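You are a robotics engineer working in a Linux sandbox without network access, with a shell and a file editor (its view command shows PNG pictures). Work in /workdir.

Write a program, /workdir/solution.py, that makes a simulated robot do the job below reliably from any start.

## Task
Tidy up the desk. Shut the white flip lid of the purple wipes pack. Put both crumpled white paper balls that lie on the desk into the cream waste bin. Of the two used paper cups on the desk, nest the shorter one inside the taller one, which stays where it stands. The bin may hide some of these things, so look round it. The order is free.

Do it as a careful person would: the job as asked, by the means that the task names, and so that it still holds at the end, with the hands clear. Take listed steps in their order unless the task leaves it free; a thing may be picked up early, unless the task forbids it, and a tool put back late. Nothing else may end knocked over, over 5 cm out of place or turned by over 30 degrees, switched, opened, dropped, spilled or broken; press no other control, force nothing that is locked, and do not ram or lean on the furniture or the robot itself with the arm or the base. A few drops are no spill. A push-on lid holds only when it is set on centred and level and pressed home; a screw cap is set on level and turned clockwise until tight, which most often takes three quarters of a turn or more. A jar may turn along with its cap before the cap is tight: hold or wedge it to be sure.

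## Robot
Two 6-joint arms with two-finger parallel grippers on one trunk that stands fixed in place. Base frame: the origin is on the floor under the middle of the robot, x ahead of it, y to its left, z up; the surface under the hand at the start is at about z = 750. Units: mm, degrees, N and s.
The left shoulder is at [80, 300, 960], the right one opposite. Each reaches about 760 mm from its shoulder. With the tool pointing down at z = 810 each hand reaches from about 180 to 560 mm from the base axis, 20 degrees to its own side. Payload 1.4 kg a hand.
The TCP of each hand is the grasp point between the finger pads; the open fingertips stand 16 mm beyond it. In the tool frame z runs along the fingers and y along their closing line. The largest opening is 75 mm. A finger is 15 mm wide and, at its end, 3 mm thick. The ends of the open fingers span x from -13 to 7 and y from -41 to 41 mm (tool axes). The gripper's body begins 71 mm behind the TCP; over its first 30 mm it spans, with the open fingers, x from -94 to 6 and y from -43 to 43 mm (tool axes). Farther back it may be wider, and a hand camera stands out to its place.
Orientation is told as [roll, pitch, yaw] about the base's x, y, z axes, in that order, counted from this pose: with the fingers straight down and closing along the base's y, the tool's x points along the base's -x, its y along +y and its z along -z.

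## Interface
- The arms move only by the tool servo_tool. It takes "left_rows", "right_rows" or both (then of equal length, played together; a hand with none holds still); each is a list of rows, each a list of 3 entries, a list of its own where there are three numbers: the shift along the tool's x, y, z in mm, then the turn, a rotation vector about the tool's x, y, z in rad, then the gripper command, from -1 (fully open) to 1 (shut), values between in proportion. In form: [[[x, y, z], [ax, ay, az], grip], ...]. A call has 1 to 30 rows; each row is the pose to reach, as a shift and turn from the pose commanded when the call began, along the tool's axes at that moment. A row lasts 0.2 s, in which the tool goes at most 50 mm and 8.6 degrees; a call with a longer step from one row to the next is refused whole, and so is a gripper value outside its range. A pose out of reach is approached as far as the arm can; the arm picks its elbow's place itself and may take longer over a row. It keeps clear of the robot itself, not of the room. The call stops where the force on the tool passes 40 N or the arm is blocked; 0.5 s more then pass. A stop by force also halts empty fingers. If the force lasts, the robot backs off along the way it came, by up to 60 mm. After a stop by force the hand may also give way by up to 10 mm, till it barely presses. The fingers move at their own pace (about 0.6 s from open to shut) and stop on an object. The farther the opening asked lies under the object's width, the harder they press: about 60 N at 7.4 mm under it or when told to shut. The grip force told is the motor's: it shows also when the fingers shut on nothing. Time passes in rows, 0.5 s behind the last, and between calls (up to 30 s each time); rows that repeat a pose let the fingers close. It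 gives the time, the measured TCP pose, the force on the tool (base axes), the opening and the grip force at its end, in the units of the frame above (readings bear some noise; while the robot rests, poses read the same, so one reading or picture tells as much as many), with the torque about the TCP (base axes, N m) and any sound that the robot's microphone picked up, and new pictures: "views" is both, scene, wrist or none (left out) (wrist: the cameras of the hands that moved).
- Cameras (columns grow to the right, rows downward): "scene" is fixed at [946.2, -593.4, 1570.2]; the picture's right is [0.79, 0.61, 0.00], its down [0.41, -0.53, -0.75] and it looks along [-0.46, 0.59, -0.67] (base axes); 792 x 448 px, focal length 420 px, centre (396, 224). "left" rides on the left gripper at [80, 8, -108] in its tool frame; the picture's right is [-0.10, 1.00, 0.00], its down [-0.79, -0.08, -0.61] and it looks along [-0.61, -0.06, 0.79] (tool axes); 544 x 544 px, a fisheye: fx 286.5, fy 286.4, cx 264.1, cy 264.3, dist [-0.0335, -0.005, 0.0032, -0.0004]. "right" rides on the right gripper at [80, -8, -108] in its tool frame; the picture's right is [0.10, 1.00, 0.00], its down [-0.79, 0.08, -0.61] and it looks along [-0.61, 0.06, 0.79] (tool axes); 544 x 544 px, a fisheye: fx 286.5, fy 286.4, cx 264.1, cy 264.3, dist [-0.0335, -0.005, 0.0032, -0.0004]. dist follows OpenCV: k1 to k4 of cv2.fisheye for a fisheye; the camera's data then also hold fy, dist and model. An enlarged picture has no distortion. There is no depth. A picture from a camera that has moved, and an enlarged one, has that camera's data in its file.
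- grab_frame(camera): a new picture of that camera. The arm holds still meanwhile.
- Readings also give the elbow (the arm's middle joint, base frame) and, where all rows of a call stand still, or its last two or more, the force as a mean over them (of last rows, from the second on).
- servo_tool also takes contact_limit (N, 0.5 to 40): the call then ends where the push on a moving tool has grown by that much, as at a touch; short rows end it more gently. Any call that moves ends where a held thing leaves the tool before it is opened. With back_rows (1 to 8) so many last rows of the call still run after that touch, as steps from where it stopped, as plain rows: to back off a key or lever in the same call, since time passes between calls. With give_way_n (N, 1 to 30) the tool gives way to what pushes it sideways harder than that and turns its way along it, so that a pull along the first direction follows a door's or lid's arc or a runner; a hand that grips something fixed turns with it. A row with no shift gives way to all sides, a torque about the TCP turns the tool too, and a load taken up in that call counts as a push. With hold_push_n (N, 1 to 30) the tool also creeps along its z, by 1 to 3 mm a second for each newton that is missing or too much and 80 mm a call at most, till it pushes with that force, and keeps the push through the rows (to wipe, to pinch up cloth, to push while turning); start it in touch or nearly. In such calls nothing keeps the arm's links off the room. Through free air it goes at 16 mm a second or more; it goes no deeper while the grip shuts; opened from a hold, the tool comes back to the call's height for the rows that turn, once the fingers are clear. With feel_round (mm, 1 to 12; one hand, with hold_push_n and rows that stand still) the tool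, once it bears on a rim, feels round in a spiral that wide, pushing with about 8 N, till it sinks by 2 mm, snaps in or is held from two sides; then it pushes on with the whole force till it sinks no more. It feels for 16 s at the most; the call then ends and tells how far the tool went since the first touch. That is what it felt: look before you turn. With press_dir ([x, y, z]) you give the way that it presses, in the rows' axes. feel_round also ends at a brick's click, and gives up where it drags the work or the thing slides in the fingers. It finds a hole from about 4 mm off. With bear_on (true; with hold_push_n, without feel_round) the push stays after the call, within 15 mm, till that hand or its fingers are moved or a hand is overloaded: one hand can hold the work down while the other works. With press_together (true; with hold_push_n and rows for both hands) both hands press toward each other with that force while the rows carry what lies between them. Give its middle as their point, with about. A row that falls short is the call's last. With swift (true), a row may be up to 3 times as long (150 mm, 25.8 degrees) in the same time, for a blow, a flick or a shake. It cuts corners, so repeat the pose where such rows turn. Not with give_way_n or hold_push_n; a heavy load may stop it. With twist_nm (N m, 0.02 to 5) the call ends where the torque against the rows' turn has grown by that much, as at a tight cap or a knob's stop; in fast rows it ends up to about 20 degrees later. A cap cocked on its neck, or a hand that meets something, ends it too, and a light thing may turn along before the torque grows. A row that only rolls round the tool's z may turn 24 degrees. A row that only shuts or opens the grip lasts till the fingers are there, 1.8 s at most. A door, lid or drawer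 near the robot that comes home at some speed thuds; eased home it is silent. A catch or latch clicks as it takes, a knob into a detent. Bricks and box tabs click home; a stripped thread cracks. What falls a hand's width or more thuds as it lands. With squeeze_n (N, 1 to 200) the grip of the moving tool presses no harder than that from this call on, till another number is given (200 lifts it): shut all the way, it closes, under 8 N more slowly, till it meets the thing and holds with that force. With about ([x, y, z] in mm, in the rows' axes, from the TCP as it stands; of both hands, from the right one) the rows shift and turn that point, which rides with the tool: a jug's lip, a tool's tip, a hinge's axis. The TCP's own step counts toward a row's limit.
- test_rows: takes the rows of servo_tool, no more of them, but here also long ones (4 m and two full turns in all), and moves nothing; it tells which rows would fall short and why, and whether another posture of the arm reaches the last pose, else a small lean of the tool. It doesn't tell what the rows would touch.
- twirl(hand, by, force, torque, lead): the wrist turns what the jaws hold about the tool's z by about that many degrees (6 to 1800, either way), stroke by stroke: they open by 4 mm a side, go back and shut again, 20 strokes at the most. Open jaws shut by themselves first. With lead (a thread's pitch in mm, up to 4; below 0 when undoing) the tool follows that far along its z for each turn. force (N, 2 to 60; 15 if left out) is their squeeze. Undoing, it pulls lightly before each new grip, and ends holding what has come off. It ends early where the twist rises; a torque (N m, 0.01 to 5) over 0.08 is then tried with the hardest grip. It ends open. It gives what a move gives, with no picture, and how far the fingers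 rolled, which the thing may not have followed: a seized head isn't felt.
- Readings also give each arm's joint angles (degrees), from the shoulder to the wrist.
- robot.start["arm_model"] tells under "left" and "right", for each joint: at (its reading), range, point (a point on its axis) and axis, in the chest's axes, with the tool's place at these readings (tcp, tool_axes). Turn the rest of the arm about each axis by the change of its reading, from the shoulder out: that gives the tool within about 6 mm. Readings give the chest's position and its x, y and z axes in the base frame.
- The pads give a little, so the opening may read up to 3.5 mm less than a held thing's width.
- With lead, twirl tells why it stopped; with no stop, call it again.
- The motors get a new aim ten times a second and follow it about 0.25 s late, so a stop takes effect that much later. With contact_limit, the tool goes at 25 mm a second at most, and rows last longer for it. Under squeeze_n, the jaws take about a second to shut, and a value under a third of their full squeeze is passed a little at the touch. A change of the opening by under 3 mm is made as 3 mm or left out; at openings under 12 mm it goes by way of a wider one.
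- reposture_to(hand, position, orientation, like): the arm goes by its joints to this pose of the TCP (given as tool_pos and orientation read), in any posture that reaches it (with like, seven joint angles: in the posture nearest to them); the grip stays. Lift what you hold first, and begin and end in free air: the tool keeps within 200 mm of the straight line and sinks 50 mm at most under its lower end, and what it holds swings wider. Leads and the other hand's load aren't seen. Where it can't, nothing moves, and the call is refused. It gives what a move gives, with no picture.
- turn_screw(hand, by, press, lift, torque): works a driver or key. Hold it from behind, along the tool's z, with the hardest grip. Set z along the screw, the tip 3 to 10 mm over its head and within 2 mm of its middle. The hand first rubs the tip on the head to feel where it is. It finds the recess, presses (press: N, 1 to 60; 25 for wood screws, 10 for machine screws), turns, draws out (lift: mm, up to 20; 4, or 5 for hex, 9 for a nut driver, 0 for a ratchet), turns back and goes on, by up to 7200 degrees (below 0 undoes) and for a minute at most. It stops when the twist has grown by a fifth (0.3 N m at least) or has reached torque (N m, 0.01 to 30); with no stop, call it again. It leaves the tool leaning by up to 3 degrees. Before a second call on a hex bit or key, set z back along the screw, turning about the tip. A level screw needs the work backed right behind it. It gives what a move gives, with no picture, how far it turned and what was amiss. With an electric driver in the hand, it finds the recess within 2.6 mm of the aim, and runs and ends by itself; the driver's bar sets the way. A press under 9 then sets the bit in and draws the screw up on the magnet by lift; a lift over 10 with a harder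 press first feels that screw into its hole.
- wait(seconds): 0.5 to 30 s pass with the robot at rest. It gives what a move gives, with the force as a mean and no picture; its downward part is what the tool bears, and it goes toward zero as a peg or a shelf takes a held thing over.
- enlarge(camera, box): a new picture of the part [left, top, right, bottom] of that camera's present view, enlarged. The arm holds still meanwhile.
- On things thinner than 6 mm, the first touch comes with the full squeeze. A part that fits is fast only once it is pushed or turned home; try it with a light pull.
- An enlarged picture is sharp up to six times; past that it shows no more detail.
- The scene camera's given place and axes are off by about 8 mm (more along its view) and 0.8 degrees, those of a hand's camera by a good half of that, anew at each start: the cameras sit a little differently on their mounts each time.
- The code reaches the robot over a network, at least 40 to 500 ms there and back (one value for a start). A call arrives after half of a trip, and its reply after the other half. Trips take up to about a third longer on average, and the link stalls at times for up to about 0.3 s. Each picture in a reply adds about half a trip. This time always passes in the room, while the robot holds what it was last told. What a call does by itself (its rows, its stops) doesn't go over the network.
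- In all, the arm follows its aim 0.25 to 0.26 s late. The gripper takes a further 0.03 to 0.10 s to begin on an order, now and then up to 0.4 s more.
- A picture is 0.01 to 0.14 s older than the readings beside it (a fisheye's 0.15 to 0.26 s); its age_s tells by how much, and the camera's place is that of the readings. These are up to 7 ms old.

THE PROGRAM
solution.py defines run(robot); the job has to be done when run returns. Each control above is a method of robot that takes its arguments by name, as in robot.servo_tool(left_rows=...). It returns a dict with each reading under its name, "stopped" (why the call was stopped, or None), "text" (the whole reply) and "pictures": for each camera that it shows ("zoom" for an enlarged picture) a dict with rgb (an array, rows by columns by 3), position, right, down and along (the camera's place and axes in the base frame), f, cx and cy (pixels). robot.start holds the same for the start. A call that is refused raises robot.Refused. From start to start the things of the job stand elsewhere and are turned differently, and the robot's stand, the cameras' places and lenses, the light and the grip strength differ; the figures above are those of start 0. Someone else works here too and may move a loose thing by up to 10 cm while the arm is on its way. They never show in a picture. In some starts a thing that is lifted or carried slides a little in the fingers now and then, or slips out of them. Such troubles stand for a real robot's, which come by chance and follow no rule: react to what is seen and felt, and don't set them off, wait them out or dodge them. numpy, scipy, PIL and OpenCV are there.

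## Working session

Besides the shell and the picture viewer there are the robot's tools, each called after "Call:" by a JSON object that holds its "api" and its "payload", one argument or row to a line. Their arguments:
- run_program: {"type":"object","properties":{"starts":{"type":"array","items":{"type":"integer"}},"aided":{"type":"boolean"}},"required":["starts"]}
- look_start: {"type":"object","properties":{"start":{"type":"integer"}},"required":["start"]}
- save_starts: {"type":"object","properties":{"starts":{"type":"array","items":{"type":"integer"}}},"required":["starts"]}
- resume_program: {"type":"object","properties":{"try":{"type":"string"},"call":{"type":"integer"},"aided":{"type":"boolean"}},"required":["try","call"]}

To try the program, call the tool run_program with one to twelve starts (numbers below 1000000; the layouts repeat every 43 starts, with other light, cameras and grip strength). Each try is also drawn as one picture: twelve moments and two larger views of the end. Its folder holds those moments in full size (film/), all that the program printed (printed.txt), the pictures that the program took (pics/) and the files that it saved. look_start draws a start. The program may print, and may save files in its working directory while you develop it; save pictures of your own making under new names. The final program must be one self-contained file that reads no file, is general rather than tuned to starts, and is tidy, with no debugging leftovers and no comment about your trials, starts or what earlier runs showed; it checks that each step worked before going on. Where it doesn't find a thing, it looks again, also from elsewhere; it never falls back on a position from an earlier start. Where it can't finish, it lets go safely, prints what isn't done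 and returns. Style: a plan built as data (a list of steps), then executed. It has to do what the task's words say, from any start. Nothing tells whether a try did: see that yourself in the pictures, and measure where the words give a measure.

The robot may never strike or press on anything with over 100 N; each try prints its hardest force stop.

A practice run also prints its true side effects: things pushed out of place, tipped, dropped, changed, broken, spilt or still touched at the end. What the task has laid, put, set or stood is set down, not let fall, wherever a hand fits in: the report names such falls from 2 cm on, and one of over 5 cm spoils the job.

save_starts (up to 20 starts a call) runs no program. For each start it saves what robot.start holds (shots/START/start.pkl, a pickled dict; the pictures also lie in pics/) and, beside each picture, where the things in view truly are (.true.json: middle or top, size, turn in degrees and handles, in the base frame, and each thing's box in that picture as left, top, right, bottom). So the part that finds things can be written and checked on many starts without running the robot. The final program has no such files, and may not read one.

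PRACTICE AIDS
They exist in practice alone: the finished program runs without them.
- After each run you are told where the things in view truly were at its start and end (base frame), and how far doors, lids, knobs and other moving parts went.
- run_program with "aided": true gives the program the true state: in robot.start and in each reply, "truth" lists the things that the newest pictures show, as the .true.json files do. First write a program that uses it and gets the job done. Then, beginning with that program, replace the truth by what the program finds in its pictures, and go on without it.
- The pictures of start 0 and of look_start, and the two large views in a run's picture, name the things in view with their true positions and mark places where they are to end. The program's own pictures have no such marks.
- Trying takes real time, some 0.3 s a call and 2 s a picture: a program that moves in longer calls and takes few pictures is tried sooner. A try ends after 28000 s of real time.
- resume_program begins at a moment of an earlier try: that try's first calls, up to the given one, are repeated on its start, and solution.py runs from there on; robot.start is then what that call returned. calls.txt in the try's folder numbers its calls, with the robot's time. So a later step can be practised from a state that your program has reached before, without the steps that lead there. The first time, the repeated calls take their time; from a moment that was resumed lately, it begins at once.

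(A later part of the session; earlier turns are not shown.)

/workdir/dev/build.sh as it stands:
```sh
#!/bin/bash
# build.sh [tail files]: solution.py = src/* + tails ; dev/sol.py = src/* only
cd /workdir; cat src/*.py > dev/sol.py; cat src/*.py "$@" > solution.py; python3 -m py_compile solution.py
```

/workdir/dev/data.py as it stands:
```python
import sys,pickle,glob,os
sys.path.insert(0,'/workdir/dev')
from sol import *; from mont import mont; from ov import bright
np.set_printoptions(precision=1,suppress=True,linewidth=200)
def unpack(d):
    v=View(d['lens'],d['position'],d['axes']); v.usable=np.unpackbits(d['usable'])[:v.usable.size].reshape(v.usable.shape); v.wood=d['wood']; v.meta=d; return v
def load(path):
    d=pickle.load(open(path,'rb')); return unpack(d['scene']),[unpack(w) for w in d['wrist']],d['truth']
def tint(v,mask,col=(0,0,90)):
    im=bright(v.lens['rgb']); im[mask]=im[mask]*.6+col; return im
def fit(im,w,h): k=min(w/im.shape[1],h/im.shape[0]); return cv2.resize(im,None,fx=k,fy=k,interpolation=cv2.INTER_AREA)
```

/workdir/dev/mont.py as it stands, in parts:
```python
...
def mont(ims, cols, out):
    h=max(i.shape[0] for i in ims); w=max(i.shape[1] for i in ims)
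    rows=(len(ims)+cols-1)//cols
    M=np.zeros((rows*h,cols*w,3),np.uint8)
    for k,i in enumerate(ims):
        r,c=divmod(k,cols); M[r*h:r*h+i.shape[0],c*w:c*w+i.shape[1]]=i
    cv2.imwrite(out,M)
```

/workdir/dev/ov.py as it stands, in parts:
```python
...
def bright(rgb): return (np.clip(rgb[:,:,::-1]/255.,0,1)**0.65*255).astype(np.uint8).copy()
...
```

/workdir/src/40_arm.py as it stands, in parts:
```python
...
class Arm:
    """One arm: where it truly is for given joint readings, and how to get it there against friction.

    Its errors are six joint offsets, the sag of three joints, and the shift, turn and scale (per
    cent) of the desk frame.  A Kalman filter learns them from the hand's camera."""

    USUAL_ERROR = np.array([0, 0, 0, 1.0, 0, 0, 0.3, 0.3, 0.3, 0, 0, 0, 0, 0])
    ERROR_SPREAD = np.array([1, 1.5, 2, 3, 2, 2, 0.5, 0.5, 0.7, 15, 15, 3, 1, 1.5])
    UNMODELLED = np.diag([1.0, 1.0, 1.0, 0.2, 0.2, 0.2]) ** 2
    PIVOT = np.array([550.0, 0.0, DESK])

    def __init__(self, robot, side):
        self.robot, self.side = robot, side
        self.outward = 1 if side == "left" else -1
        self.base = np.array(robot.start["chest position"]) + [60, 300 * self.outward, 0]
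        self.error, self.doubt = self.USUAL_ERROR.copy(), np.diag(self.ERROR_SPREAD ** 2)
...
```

Call:
{"api": "run_program", "payload": {
  "starts": [1,9,10,15,18,22,27,29],
  "aided": true
}}

```text
start 1: the program ran to its end; ended at 55 s after 33 calls; force stops 0; side effects: none; picture: runs/009_start1/film.png
truly, at the start (base frame, mm): wipes lid middle [660.0, 154.0, 845.0], turned to 100.0 degrees (shut 0.0, open 150.0); paper ball middle [722.0, -348.0, 773.0]; waste bin middle [539.0, -101.0, 878.0], turned 177.0 degrees; paper ball middle [487.0, 155.0, 768.0]; used paper cup middle [455.0, -365.0, 799.0], turned 170.0 degrees; tall used paper cup middle [627.0, -309.0, 808.0], turned 34.0 degrees; discarded note middle [506.0, -123.0, 754.0], its own corners [[524.0, -73.0, 754.0], [455.0, -106.0, 754.0], [488.0, -174.0, 754.0], [557.0, -141.0, 754.0]], 100% lying open; binned tissue middle [555.0, -97.0, 765.0], its own corners [[592.0, -57.0, 795.0], [505.0, -15.0, 760.0], [533.0, -138.0, 785.0], [605.0, -166.0, 754.0]], 71% lying open; wet wipe middle [660.0, 120.0, 799.0], its own corners [[592.0, 82.0, 798.0], [593.0, 153.0, 802.0], [728.0, 153.0, 802.0], [727.0, 82.0, 798.0]], 36% lying open; wet wipes pack middle [660.0, 120.0, 781.0], turned -90.0 degrees; charging plug middle [665.0, -519.0, 754.0], turned 90.0 degrees
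truly, at the end (base frame, mm): wipes lid middle [660.0, 154.0, 845.0], turned to 100.0 degrees (shut 0.0, open 150.0); paper ball middle [722.0, -348.0, 773.0]; waste bin middle [539.0, -101.0, 878.0], turned 177.0 degrees; paper ball middle [487.0, 155.0, 768.0]; used paper cup middle [455.0, -365.0, 799.0], turned 170.0 degrees; tall used paper cup middle [627.0, -309.0, 808.0], turned 34.0 degrees; discarded note middle [506.0, -123.0, 754.0], its own corners [[524.0, -73.0, 754.0], [455.0, -106.0, 754.0], [488.0, -174.0, 754.0], [557.0, -141.0, 754.0]], 100% lying open
truly, parts that move: wipes lid turns from 0 (shut) to 150 (open) degrees: 100 at the start, 100 to 100 on the way, 100 at the end; small notebook cover turns from 0 (shut) to 175 (open) degrees: -0 at the start, -0 to -0 on the way, -0 at the end; earbud case lid turns from 0 (shut) to 105 (open) degrees: -0 at the start, -0 to -0 on the way, -0 at the end; forward arrow key slides from 0 (shut) to 1 (open) mm: -0 at the start, -0 to -0 on the way, -0 at the end; down arrow key slides from 0 (shut) to 1 (open) mm: -0 at the start, -0 to -0 on the way, -0 at the end; end key slides from 0 (shut) to 1 (open) mm: -0 at the start, -0 to -0 on the way, -0 at the end; up arrow key slides from 0 (shut) to 1 (open) mm: -0 at the start, -0 to -0 on the way, -0 at the end; back arrow key slides from 0 (shut) to 1 (open) mm: -0 at the start, -0 to -0 on the way, -0 at the end

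start 9: the program ran to its end; ended at 67 s after 38 calls; force stops 0; side effects: none; picture: runs/009_start9/film.png
truly, at the start (base frame, mm): wipes lid middle [710.0, 204.0, 845.0], turned to 100.0 degrees (shut 0.0, open 150.0); paper ball middle [772.0, -298.0, 773.0]; waste bin middle [503.0, -56.0, 878.0], turned 67.0 degrees; paper ball middle [537.0, 205.0, 768.0]; used paper cup middle [535.0, -347.0, 799.0], turned -23.0 degrees; tall used paper cup middle [687.0, -276.0, 808.0], turned 22.0 degrees; wet wipe middle [710.0, 170.0, 799.0], its own corners [[642.0, 132.0, 798.0], [643.0, 203.0, 802.0], [778.0, 203.0, 802.0], [777.0, 132.0, 798.0]], 36% lying open; wet wipes pack middle [710.0, 170.0, 781.0], turned -90.0 degrees
truly, at the end (base frame, mm): wipes lid middle [710.0, 204.0, 845.0], turned to 100.0 degrees (shut 0.0, open 150.0); paper ball middle [772.0, -298.0, 773.0]; waste bin middle [503.0, -56.0, 878.0], turned 67.0 degrees; paper ball middle [537.0, 205.0, 768.0]; used paper cup middle [535.0, -347.0, 799.0], turned -23.0 degrees; tall used paper cup middle [687.0, -276.0, 808.0], turned 22.0 degrees
truly, parts that move: wipes lid turns from 0 (shut) to 150 (open) degrees: 100 at the start, 100 to 100 on the way, 100 at the end; small notebook cover turns from 0 (shut) to 175 (open) degrees: -0 at the start, -0 to -0 on the way, -0 at the end; earbud case lid turns from 0 (shut) to 105 (open) degrees: -0 at the start, -0 to -0 on the way, -0 at the end; forward arrow key slides from 0 (shut) to 1 (open) mm: -0 at the start, -0 to -0 on the way, -0 at the end; down arrow key slides from 0 (shut) to 1 (open) mm: -0 at the start, -0 to -0 on the way, -0 at the end; up arrow key slides from 0 (shut) to 1 (open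) mm: -0 at the start, -0 to -0 on the way, -0 at the end; end key slides from 0 (shut) to 1 (open) mm: -0 at the start, -0 to -0 on the way, -0 at the end; back arrow key slides from 0 (shut) to 1 (open) mm: -0 at the start, -0 to -0 on the way, -0 at the end

start 10: the program ran to its end; ended at 46 s after 26 calls; force stops 0; side effects: none; picture: runs/009_start10/film.png
truly, at the start (base frame, mm): wipes lid middle [710.0, 254.0, 845.0], turned to 100.0 degrees (shut 0.0, open 150.0); paper ball middle [772.0, -248.0, 773.0]; waste bin middle [511.0, -23.0, 878.0], turned 81.0 degrees; paper ball middle [537.0, 255.0, 768.0]; used paper cup middle [647.0, -226.0, 799.0], turned -102.0 degrees; tall used paper cup middle [757.0, -123.0, 808.0], turned 65.0 degrees; binned tissue middle [514.0, -39.0, 765.0], its own corners [[550.0, -80.0, 795.0], [600.0, 2.0, 760.0], [474.0, -13.0, 786.0], [440.0, -82.0, 754.0]], 71% lying open; wet wipe middle [710.0, 220.0, 799.0], its own corners [[642.0, 182.0, 798.0], [643.0, 253.0, 802.0], [778.0, 253.0, 802.0], [777.0, 182.0, 798.0]], 36% lying open; wet wipes pack middle [710.0, 220.0, 781.0], turned -90.0 degrees; charging plug middle [715.0, -419.0, 754.0], turned 90.0 degrees
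truly, at the end (base frame, mm): wipes lid middle [710.0, 254.0, 845.0], turned to 100.0 degrees (shut 0.0, open 150.0); paper ball middle [772.0, -248.0, 773.0]; waste bin middle [511.0, -23.0, 878.0], turned 81.0 degrees; paper ball middle [537.0, 255.0, 768.0]; used paper cup middle [647.0, -226.0, 799.0], turned -102.0 degrees; tall used paper cup middle [757.0, -123.0, 808.0], turned 65.0 degrees
truly, parts that move: wipes lid turns from 0 (shut) to 150 (open) degrees: 100 at the start, 100 to 100 on the way, 100 at the end; small notebook cover turns from 0 (shut) to 175 (open) degrees: -0 at the start, -0 to -0 on the way, -0 at the end; earbud case lid turns from 0 (shut) to 105 (open) degrees: -0 at the start, -0 to -0 on the way, -0 at the end; forward arrow key slides from 0 (shut) to 1 (open) mm: -0 at the start, -0 to -0 on the way, -0 at the end

start 15: the program ran to its end; ended at 56 s after 34 calls; force stops 0; side effects: none; picture: runs/009_start15/film.png
truly, at the start (base frame, mm): wipes lid middle [610.0, 254.0, 845.0], turned to 100.0 degrees (shut 0.0, open 150.0); paper ball middle [672.0, -248.0, 773.0]; waste bin middle [487.0, -13.0, 878.0], turned -91.0 degrees; paper ball middle [437.0, 255.0, 768.0]; used paper cup middle [453.0, -311.0, 799.0], turned 117.0 degrees; tall used paper cup middle [775.0, -236.0, 808.0], turned 68.0 degrees; wet wipe middle [610.0, 220.0, 799.0], its own corners [[542.0, 182.0, 798.0], [543.0, 253.0, 802.0], [678.0, 253.0, 802.0], [677.0, 182.0, 798.0]], 36% lying open; wet wipes pack middle [610.0, 220.0, 781.0], turned -90.0 degrees; charging plug middle [615.0, -419.0, 754.0], turned 90.0 degrees; discarded note middle [510.0, -45.0, 754.0], its own corners [[459.0, -29.0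, 754.0], [494.0, -96.0, 754.0], [562.0, -61.0, 754.0], [527.0, 6.0, 754.0]], 100% lying open; binned tissue middle [482.0, 3.0, 765.0], its own corners [[441.0, 38.0, 795.0], [402.0, -49.0, 760.0], [524.0, -17.0, 786.0], [550.0, 55.0, 754.0]], 71% lying open; drinking bottle middle [805.0, -335.0, 845.0], turned -90.0 degrees; bottle cap middle [805.0, -337.0, 940.0], turned -90.0 degrees
truly, at the end (base frame, mm): wipes lid middle [610.0, 254.0, 845.0], turned to 100.0 degrees (shut 0.0, open 150.0); paper ball middle [672.0, -248.0, 773.0]; waste bin middle [487.0, -13.0, 878.0], turned -91.0 degrees; paper ball middle [437.0, 255.0, 768.0]; used paper cup middle [453.0, -311.0, 799.0], turned 117.0 degrees; tall used paper cup middle [775.0, -236.0, 808.0], turned 68.0 degrees; charging plug middle [615.0, -419.0, 754.0], turned 90.0 degrees; wet wipe middle [610.0, 220.0, 799.0], its own corners [[542.0, 182.0, 798.0], [543.0, 253.0, 802.0], [678.0, 253.0, 802.0], [677.0, 182.0, 798.0]], 36% lying open
truly, parts that move: wipes lid turns from 0 (shut) to 150 (open) degrees: 100 at the start, 100 to 100 on the way, 100 at the end; small notebook cover turns from 0 (shut) to 175 (open) degrees: -0 at the start, -0 to -0 on the way, -0 at the end; earbud case lid turns from 0 (shut) to 105 (open) degrees: -0 at the start, -0 to -0 on the way, -0 at the end; ctrl key slides from 0 (shut) to 1 (open) mm: -0 at the start, -0 to -0 on the way, -0 at the end; fn key slides from 0 (shut) to 1 (open) mm: -0 at the start, -0 to -0 on the way, -0 at the end; shift key slides from 0 (shut) to 1 (open) mm: -0 at the start, -0 to -0 on the way, -0 at the end; lock key slides from 0 (shut) to 1 (open) mm: -0 at the start, -0 to -0 on the way, -0 at the end; forward arrow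 key slides from 0 (shut) to 1 (open) mm: -0 at the start, -0 to -0 on the way, -0 at the end

start 18: the program ran to its end; ended at 55 s after 29 calls; force stops 0; side effects: none; picture: runs/009_start18/film.png
truly, at the start (base frame, mm): wipes lid middle [710.0, 204.0, 845.0], turned to 100.0 degrees (shut 0.0, open 150.0); paper ball middle [772.0, -298.0, 773.0]; waste bin middle [515.0, -54.0, 878.0], turned 71.0 degrees; paper ball middle [537.0, 205.0, 768.0]; used paper cup middle [590.0, -317.0, 799.0], turned 55.0 degrees; tall used paper cup middle [738.0, -137.0, 808.0], turned 110.0 degrees; wet wipe middle [710.0, 170.0, 799.0], its own corners [[642.0, 132.0, 798.0], [643.0, 203.0, 802.0], [778.0, 203.0, 802.0], [777.0, 132.0, 798.0]], 36% lying open; wet wipes pack middle [710.0, 170.0, 781.0], turned -90.0 degrees; charging plug middle [715.0, -469.0, 754.0], turned 90.0 degrees
truly, at the end (base frame, mm): wipes lid middle [710.0, 204.0, 845.0], turned to 100.0 degrees (shut 0.0, open 150.0); paper ball middle [772.0, -298.0, 773.0]; waste bin middle [515.0, -54.0, 878.0], turned 71.0 degrees; paper ball middle [537.0, 205.0, 768.0]; used paper cup middle [590.0, -317.0, 799.0], turned 55.0 degrees; tall used paper cup middle [738.0, -137.0, 808.0], turned 110.0 degrees
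truly, parts that move: wipes lid turns from 0 (shut) to 150 (open) degrees: 100 at the start, 100 to 100 on the way, 100 at the end; small notebook cover turns from 0 (shut) to 175 (open) degrees: -0 at the start, -0 to -0 on the way, -0 at the end; earbud case lid turns from 0 (shut) to 105 (open) degrees: -0 at the start, -0 to -0 on the way, -0 at the end; forward arrow key slides from 0 (shut) to 1 (open) mm: -0 at the start, -0 to -0 on the way, -0 at the end; down arrow key slides from 0 (shut) to 1 (open) mm: -0 at the start, -0 to -0 on the way, -0 at the end; up arrow key slides from 0 (shut) to 1 (open) mm: -0 at the start, -0 to -0 on the way, -0 at the end

start 22: the program ran to its end; ended at 42 s after 27 calls; force stops 0; side effects: none; picture: runs/009_start22/film.png
truly, at the start (base frame, mm): wipes lid middle [660.0, 154.0, 845.0], turned to 100.0 degrees (shut 0.0, open 150.0); paper ball middle [722.0, -348.0, 773.0]; waste bin middle [513.0, -130.0, 878.0], turned 8.0 degrees; paper ball middle [487.0, 155.0, 768.0]; used paper cup middle [612.0, -410.0, 799.0], turned 22.0 degrees; tall used paper cup middle [720.0, -250.0, 808.0], turned -90.0 degrees; binned tissue middle [498.0, -137.0, 765.0], its own corners [[470.0, -183.0, 795.0], [563.0, -208.0, 760.0], [512.0, -92.0, 786.0], [437.0, -78.0, 754.0]], 72% lying open; wet wipe middle [660.0, 120.0, 799.0], its own corners [[592.0, 82.0, 798.0], [593.0, 153.0, 802.0], [728.0, 153.0, 802.0], [727.0, 82.0, 798.0]], 36% lying open; wet wipes pack middle [660.0, 120.0, 781.0], turned -90.0 degrees; charging plug middle [665.0, -519.0, 754.0], turned 90.0 degrees
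truly, at the end (base frame, mm): wipes lid middle [660.0, 154.0, 845.0], turned to 100.0 degrees (shut 0.0, open 150.0); paper ball middle [722.0, -348.0, 773.0]; waste bin middle [513.0, -130.0, 878.0], turned 8.0 degrees; paper ball middle [487.0, 155.0, 768.0]; used paper cup middle [612.0, -410.0, 799.0], turned 22.0 degrees; tall used paper cup middle [720.0, -250.0, 808.0], turned -90.0 degrees; binned tissue middle [498.0, -137.0, 765.0], its own corners [[470.0, -183.0, 795.0], [563.0, -208.0, 760.0], [512.0, -92.0, 786.0], [437.0, -78.0, 754.0]], 72% lying open
truly, parts that move: wipes lid turns from 0 (shut) to 150 (open) degrees: 100 at the start, 100 to 100 on the way, 100 at the end; small notebook cover turns from 0 (shut) to 175 (open) degrees: -0 at the start, -0 to -0 on the way, -0 at the end; earbud case lid turns from 0 (shut) to 105 (open) degrees: -0 at the start, -0 to -0 on the way, -0 at the end; ctrl key slides from 0 (shut) to 1 (open) mm: -0 at the start, -0 to -0 on the way, -0 at the end; forward arrow key slides from 0 (shut) to 1 (open) mm: -0 at the start, -0 to -0 on the way, -0 at the end; down arrow key slides from 0 (shut) to 1 (open) mm: -0 at the start, -0 to -0 on the way, -0 at the end; end key slides from 0 (shut) to 1 (open) mm: -0 at the start, -0 to -0 on the way, -0 at the end; up arrow key slides from 0 (shut) to 1 (open) mm: -0 at the start, -0 to -0 on the way, -0 at the end

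start 27: the program ran to its end; ended at 56 s after 33 calls; force stops 0; side effects: none; picture: runs/009_start27/film.png
truly, at the start (base frame, mm): wipes lid middle [610.0, 204.0, 845.0], turned to 100.0 degrees (shut 0.0, open 150.0); paper ball middle [672.0, -298.0, 773.0]; waste bin middle [444.0, -42.0, 878.0], turned -95.0 degrees; paper ball middle [437.0, 205.0, 768.0]; used paper cup middle [359.0, -340.0, 799.0], turned -137.0 degrees; tall used paper cup middle [631.0, -98.0, 808.0], turned -76.0 degrees; wet wipe middle [610.0, 170.0, 799.0], its own corners [[542.0, 132.0, 798.0], [543.0, 203.0, 802.0], [678.0, 203.0, 802.0], [677.0, 132.0, 798.0]], 36% lying open; wet wipes pack middle [610.0, 170.0, 781.0], turned -90.0 degrees; binned tissue middle [440.0, -26.0, 765.0], its own corners [[402.0, 12.0, 795.0], [357.0, -73.0, 760.0], [481.0, -49.0, 786.0], [512.0, 21.0, 754.0]], 72% lying open; drinking bottle middle [805.0, -385.0, 845.0], turned -90.0 degrees; bottle cap middle [805.0, -387.0, 940.0], turned -90.0 degrees; small notebook cover middle [813.0, 333.0, 754.0], turned to -0.0 degrees (shut 0.0, open 175.0); small notebook middle [813.0, 333.0, 752.0], turned 39.0 degrees; earbud case lid middle [814.0, 180.0, 771.0], turned to -0.0 degrees (shut 0.0, open 105.0)
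truly, at the end (base frame, mm): wipes lid middle [610.0, 204.0, 845.0], turned to 100.0 degrees (shut 0.0, open 150.0); paper ball middle [672.0, -298.0, 773.0]; waste bin middle [444.0, -42.0, 878.0], turned -95.0 degrees; used paper cup middle [359.0, -340.0, 799.0], turned -137.0 degrees; tall used paper cup middle [631.0, -98.0, 808.0], turned -76.0 degrees; charging plug middle [615.0, -469.0, 754.0], turned 90.0 degrees
truly, parts that move: wipes lid turns from 0 (shut) to 150 (open) degrees: 100 at the start, 100 to 100 on the way, 100 at the end; small notebook cover turns from 0 (shut) to 175 (open) degrees: -0 at the start, -0 to -0 on the way, -0 at the end; earbud case lid turns from 0 (shut) to 105 (open) degrees: -0 at the start, -0 to -0 on the way, -0 at the end; ctrl key slides from 0 (shut) to 1 (open) mm: -0 at the start, -0 to -0 on the way, -0 at the end; fn key slides from 0 (shut) to 1 (open) mm: -0 at the start, -0 to -0 on the way, -0 at the end; shift key slides from 0 (shut) to 1 (open) mm: -0 at the start, -0 to -0 on the way, -0 at the end; caps key slides from 0 (shut) to 1 (open) mm: -0 at the start, -0 to -0 on the way, -0 at the end; lock key slides from 0 (shut) to 1 (open) mm: -0 at the start, -0 to -0 on the way, -0 at the end

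start 29: the program ran to its end; ended at 57 s after 31 calls; force stops 0; side effects: none; picture: runs/009_start29/film.png
truly, at the start (base frame, mm): wipes lid middle [660.0, 204.0, 845.0], turned to 100.0 degrees (shut 0.0, open 150.0); paper ball middle [722.0, -298.0, 773.0]; waste bin middle [490.0, -75.0, 878.0], turned 4.0 degrees; paper ball middle [487.0, 205.0, 768.0]; used paper cup middle [402.0, -307.0, 799.0], turned -93.0 degrees; tall used paper cup middle [825.0, -272.0, 808.0], turned -113.0 degrees; wet wipe middle [660.0, 170.0, 799.0], its own corners [[592.0, 132.0, 798.0], [593.0, 203.0, 802.0], [728.0, 203.0, 802.0], [727.0, 132.0, 798.0]], 36% lying open; wet wipes pack middle [660.0, 170.0, 781.0], turned -90.0 degrees; charging plug middle [665.0, -469.0, 754.0], turned 90.0 degrees
truly, at the end (base frame, mm): wipes lid middle [660.0, 204.0, 845.0], turned to 100.0 degrees (shut 0.0, open 150.0); paper ball middle [722.0, -298.0, 773.0]; waste bin middle [490.0, -75.0, 878.0], turned 4.0 degrees; paper ball middle [487.0, 205.0, 768.0]; used paper cup middle [402.0, -307.0, 799.0], turned -93.0 degrees; tall used paper cup middle [825.0, -272.0, 808.0], turned -113.0 degrees
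truly, parts that move: wipes lid turns from 0 (shut) to 150 (open) degrees: 100 at the start, 100 to 100 on the way, 100 at the end; small notebook cover turns from 0 (shut) to 175 (open) degrees: -0 at the start, -0 to -0 on the way, -0 at the end; earbud case lid turns from 0 (shut) to 105 (open) degrees: -0 at the start, -0 to -0 on the way, -0 at the end; ctrl key slides from 0 (shut) to 1 (open) mm: -0 at the start, -0 to -0 on the way, -0 at the end; fn key slides from 0 (shut) to 1 (open) mm: -0 at the start, -0 to -0 on the way, -0 at the end; forward arrow key slides from 0 (shut) to 1 (open) mm: -0 at the start, -0 to -0 on the way, -0 at the end; down arrow key slides from 0 (shut) to 1 (open) mm: -0 at the start, -0 to -0 on the way, -0 at the end; end key slides from 0 (shut) to 1 (open) mm: -0 at the start, -0 to -0 on the way, -0 at the end
```

```bash
cd /workdir; for d in runs/009*; do echo $d $(grep -c True $d/out.txt) $(grep -c False $d/out.txt) $(grep -c skip $d/out.txt); grep -o 'moved \[[^]]*\]' $d/out.txt | tr -d '\n' | sed 's/moved//g'; echo;  grep left $d/out.txt | tail -1 | grep -o '\[[^]]*\] [0-9.]*$'; tail -1 $d/out.txt | grep -o '\[[^]]*\] [0-9.]*$'; done
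```

```text
runs/009_start1 10 0 0
 [0.7 0.6 0.4] [-0.5 -1.5 -0.5] [-1.7 -0.6 -1.8] [-0.1  0.2 -0.2] [-2.3  3.8 -1.2] [-2.4 -1.4 -0.1] [-0.7 -2.4 -0.2] [-0.3 -0.3 -0. ]
[ -0.6  -0.1  -1.8  -3.7  -0.1  -0.2   0.6   0.5   0.1 -25.3   4.9   0.3  -0.2  -1.3] 4.504380498
[-0.6 -0.5 -0.2 -0.6  2.3 -7.7  0.3  0.4  0.7 -4.6  1.8 -1.3 -0.7 -0.5] 7.564523162
runs/009_start10 10 0 0
 [-0.8  1.5 -1.4] [0.3 1.3 0.5] [-0.4  2.4  0.3] [ 0.6 -0.3 -0.1] [-1.  -0.9  1.3] [ 0.4 -0.3 -1. ] [ 0.6 -0.8 -0.3] [-1.6 -0.6  0.2]
[ 0.2 -0.8  0.3 -1.2 -2.2 -1.5  0.3  0.3  0.5  0.1  1.8 -1.6  0.1  1.6] 4.533540129
[-0.7 -0.1 -0.6  0.3  1.2  1.6  0.3  0.3  0.1 -2.4 -7.6  2.1 -0.4  1.4] 7.814080248
runs/009_start15 9 1 0
 [ 0.4 -0.4  0.1] [-1.1  0.4  0. ] [-1.4  0.1 -1.2] [0. 0. 0.] [ 0.6 -0.4 -1. ] [ 0.4  1.  -0.4] [-0.9 -0.9 -0.5] [-0.1  0.3  0.3]
[ -0.3   0.1  -1.3  -1.7   1.9   2.9   0.4   0.3   0.3 -11.   -3.1   0.2   0.1  -0.9] 5.226054576999999
[  0.1  -0.5  -0.3  -2.4  -0.4   2.3   0.4   0.3   0.3 -10.   -1.5   0.1  -0.1  -0.8] 9.023877038
runs/009_start18 10 0 0
 [ 0.1 -0.9 -4. ] [1.  0.3 1.6] [-0.1  1.7  1.6] [ 1.4  0.5 -0.9] [ 0.5 -0.3  1. ] [-0.9  1.5 -1.3] [-0.2 -0.8  0.1] [-0.8  1.3 -0. ]
[  0.2  -1.1   1.    2.8   1.1  -4.3   0.2   0.4   0.7  32.1 -11.4  -3.2  -0.1  -1.2] 4.220240307
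[ -0.7   0.7  -1.5   0.3   2.4   0.4   0.1   0.5   0.3  12.3 -18.1   1.    0.4  -0.6] 7.47881623
runs/009_start22 9 0 1
 [-1.   0.3  0.5] [ 0.4 -0.   0.5] [-1.   2.1 -0.8] [-0.1  0.2 -0.5] [-1.6 -4.2  1.5] [ 1.5 -0.6 -1.8] [ 1.5 -1.2  0.3]
[ 0.2 -0.3 -0.4  2.1 -1.8  1.3  0.4  0.4  0.3 -1.7  0.   0.1  0.3  1.1] 4.289424057
[ 560. -330.  930.] 1.6337648765956345
runs/009_start27 10 0 0
 [ 0.7 -1.  -1.6] [-1.  -0.7 -0.3] [-1.8  0.1 -0.6] [-0.  -0.4 -0.6] [ 0.3  0.5 -1.5] [-0.1  2.4 -0.4] [-1.  -0.8 -0.5] [-0.5  0.2 -0.1]
[ -0.2  -0.3  -0.6  -0.4  -0.5  -1.5   0.3   0.6  -0.  -11.5  -6.9  -0.8   0.3  -2.1] 4.560127452
[-0.6 -0.5  0.2  1.2  1.2  3.6  0.5  0.5  0.4 -1.4 -9.1  0.1 -0.3 -1.5] 8.464378146
runs/009_start29 10 0 0
 [ 1.2  0.7 -1.5] [ 0.6 -1.6  0.1] [0.  2.2 1. ] [ 0.7 -0.4  0.4] [ 0.1 -0.2 -0.1] [ 0.3  0.6 -0.6] [ 0.  -1.3 -0.2] [-0.9  0.6  0.3]
[-0.3 -0.6  0.2 -1.   0.4 -4.   0.1  0.2  0.6 12.5  0.1 -0.6 -0.4 -1.2] 5.031026488
[-0.   0.1 -0.7 -1.2 -3.   2.4  0.2  0.4  0.7  5.4  3.6  0.8 -0.1 -0.5] 8.486757081999999
runs/009_start9 10 0 0
 [-0.3  0.6 -3.9] [1.  0.6 1.8] [-1.2  0.9  0.4] [ 2.1 -0.9 -0.3] [ 0.1 -1.2  0.4] [ 1.3 -0.5 -0.9] [-0.1 -0.5  1.7] [-2.   1.  -0.5]
[-0.2 -1.2  0.6  0.1  1.  -3.2  0.3  0.3  0.6  4.   5.6 -3.9 -0.4  0.6] 4.317451906
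[ -0.1  -0.2  -0.5  -4.9  -1.6   2.1  -0.3   0.5   0.2 -18.6   7.    0.5  -0.7   0.9] 7.457909098999999
```

```bash
cd /workdir; sed -i 's/USUAL_ERROR = np.array(\[0, 0, 0, 1.0, 0, 0, 0.3, 0.3, 0.3,/USUAL_ERROR = np.array([0, -0.3, 0, 0, 0, 0, 0.3, 0.4, 0.4,/; s/ERROR_SPREAD = np.array(\[1, 1.5, 2, 3, 2, 2,/ERROR_SPREAD = np.array([0.8, 1.2, 1.8, 3, 2, 3.3,/' src/40_arm.py; bash dev/build.sh; python - <<'E'
import sys; sys.path.insert(0,'/workdir/dev')
from data import *
ims=[]
for s in (1,9,15,18,22,27):
    v,W,T=load(f'/workdir/runs/009_start{s}/data.pkl'); ims.append(fit(bright(v.lens['rgb']),800,480))
mont(ims,2,'/workdir/dev/a.png')
E
```

```text
(no output)
```

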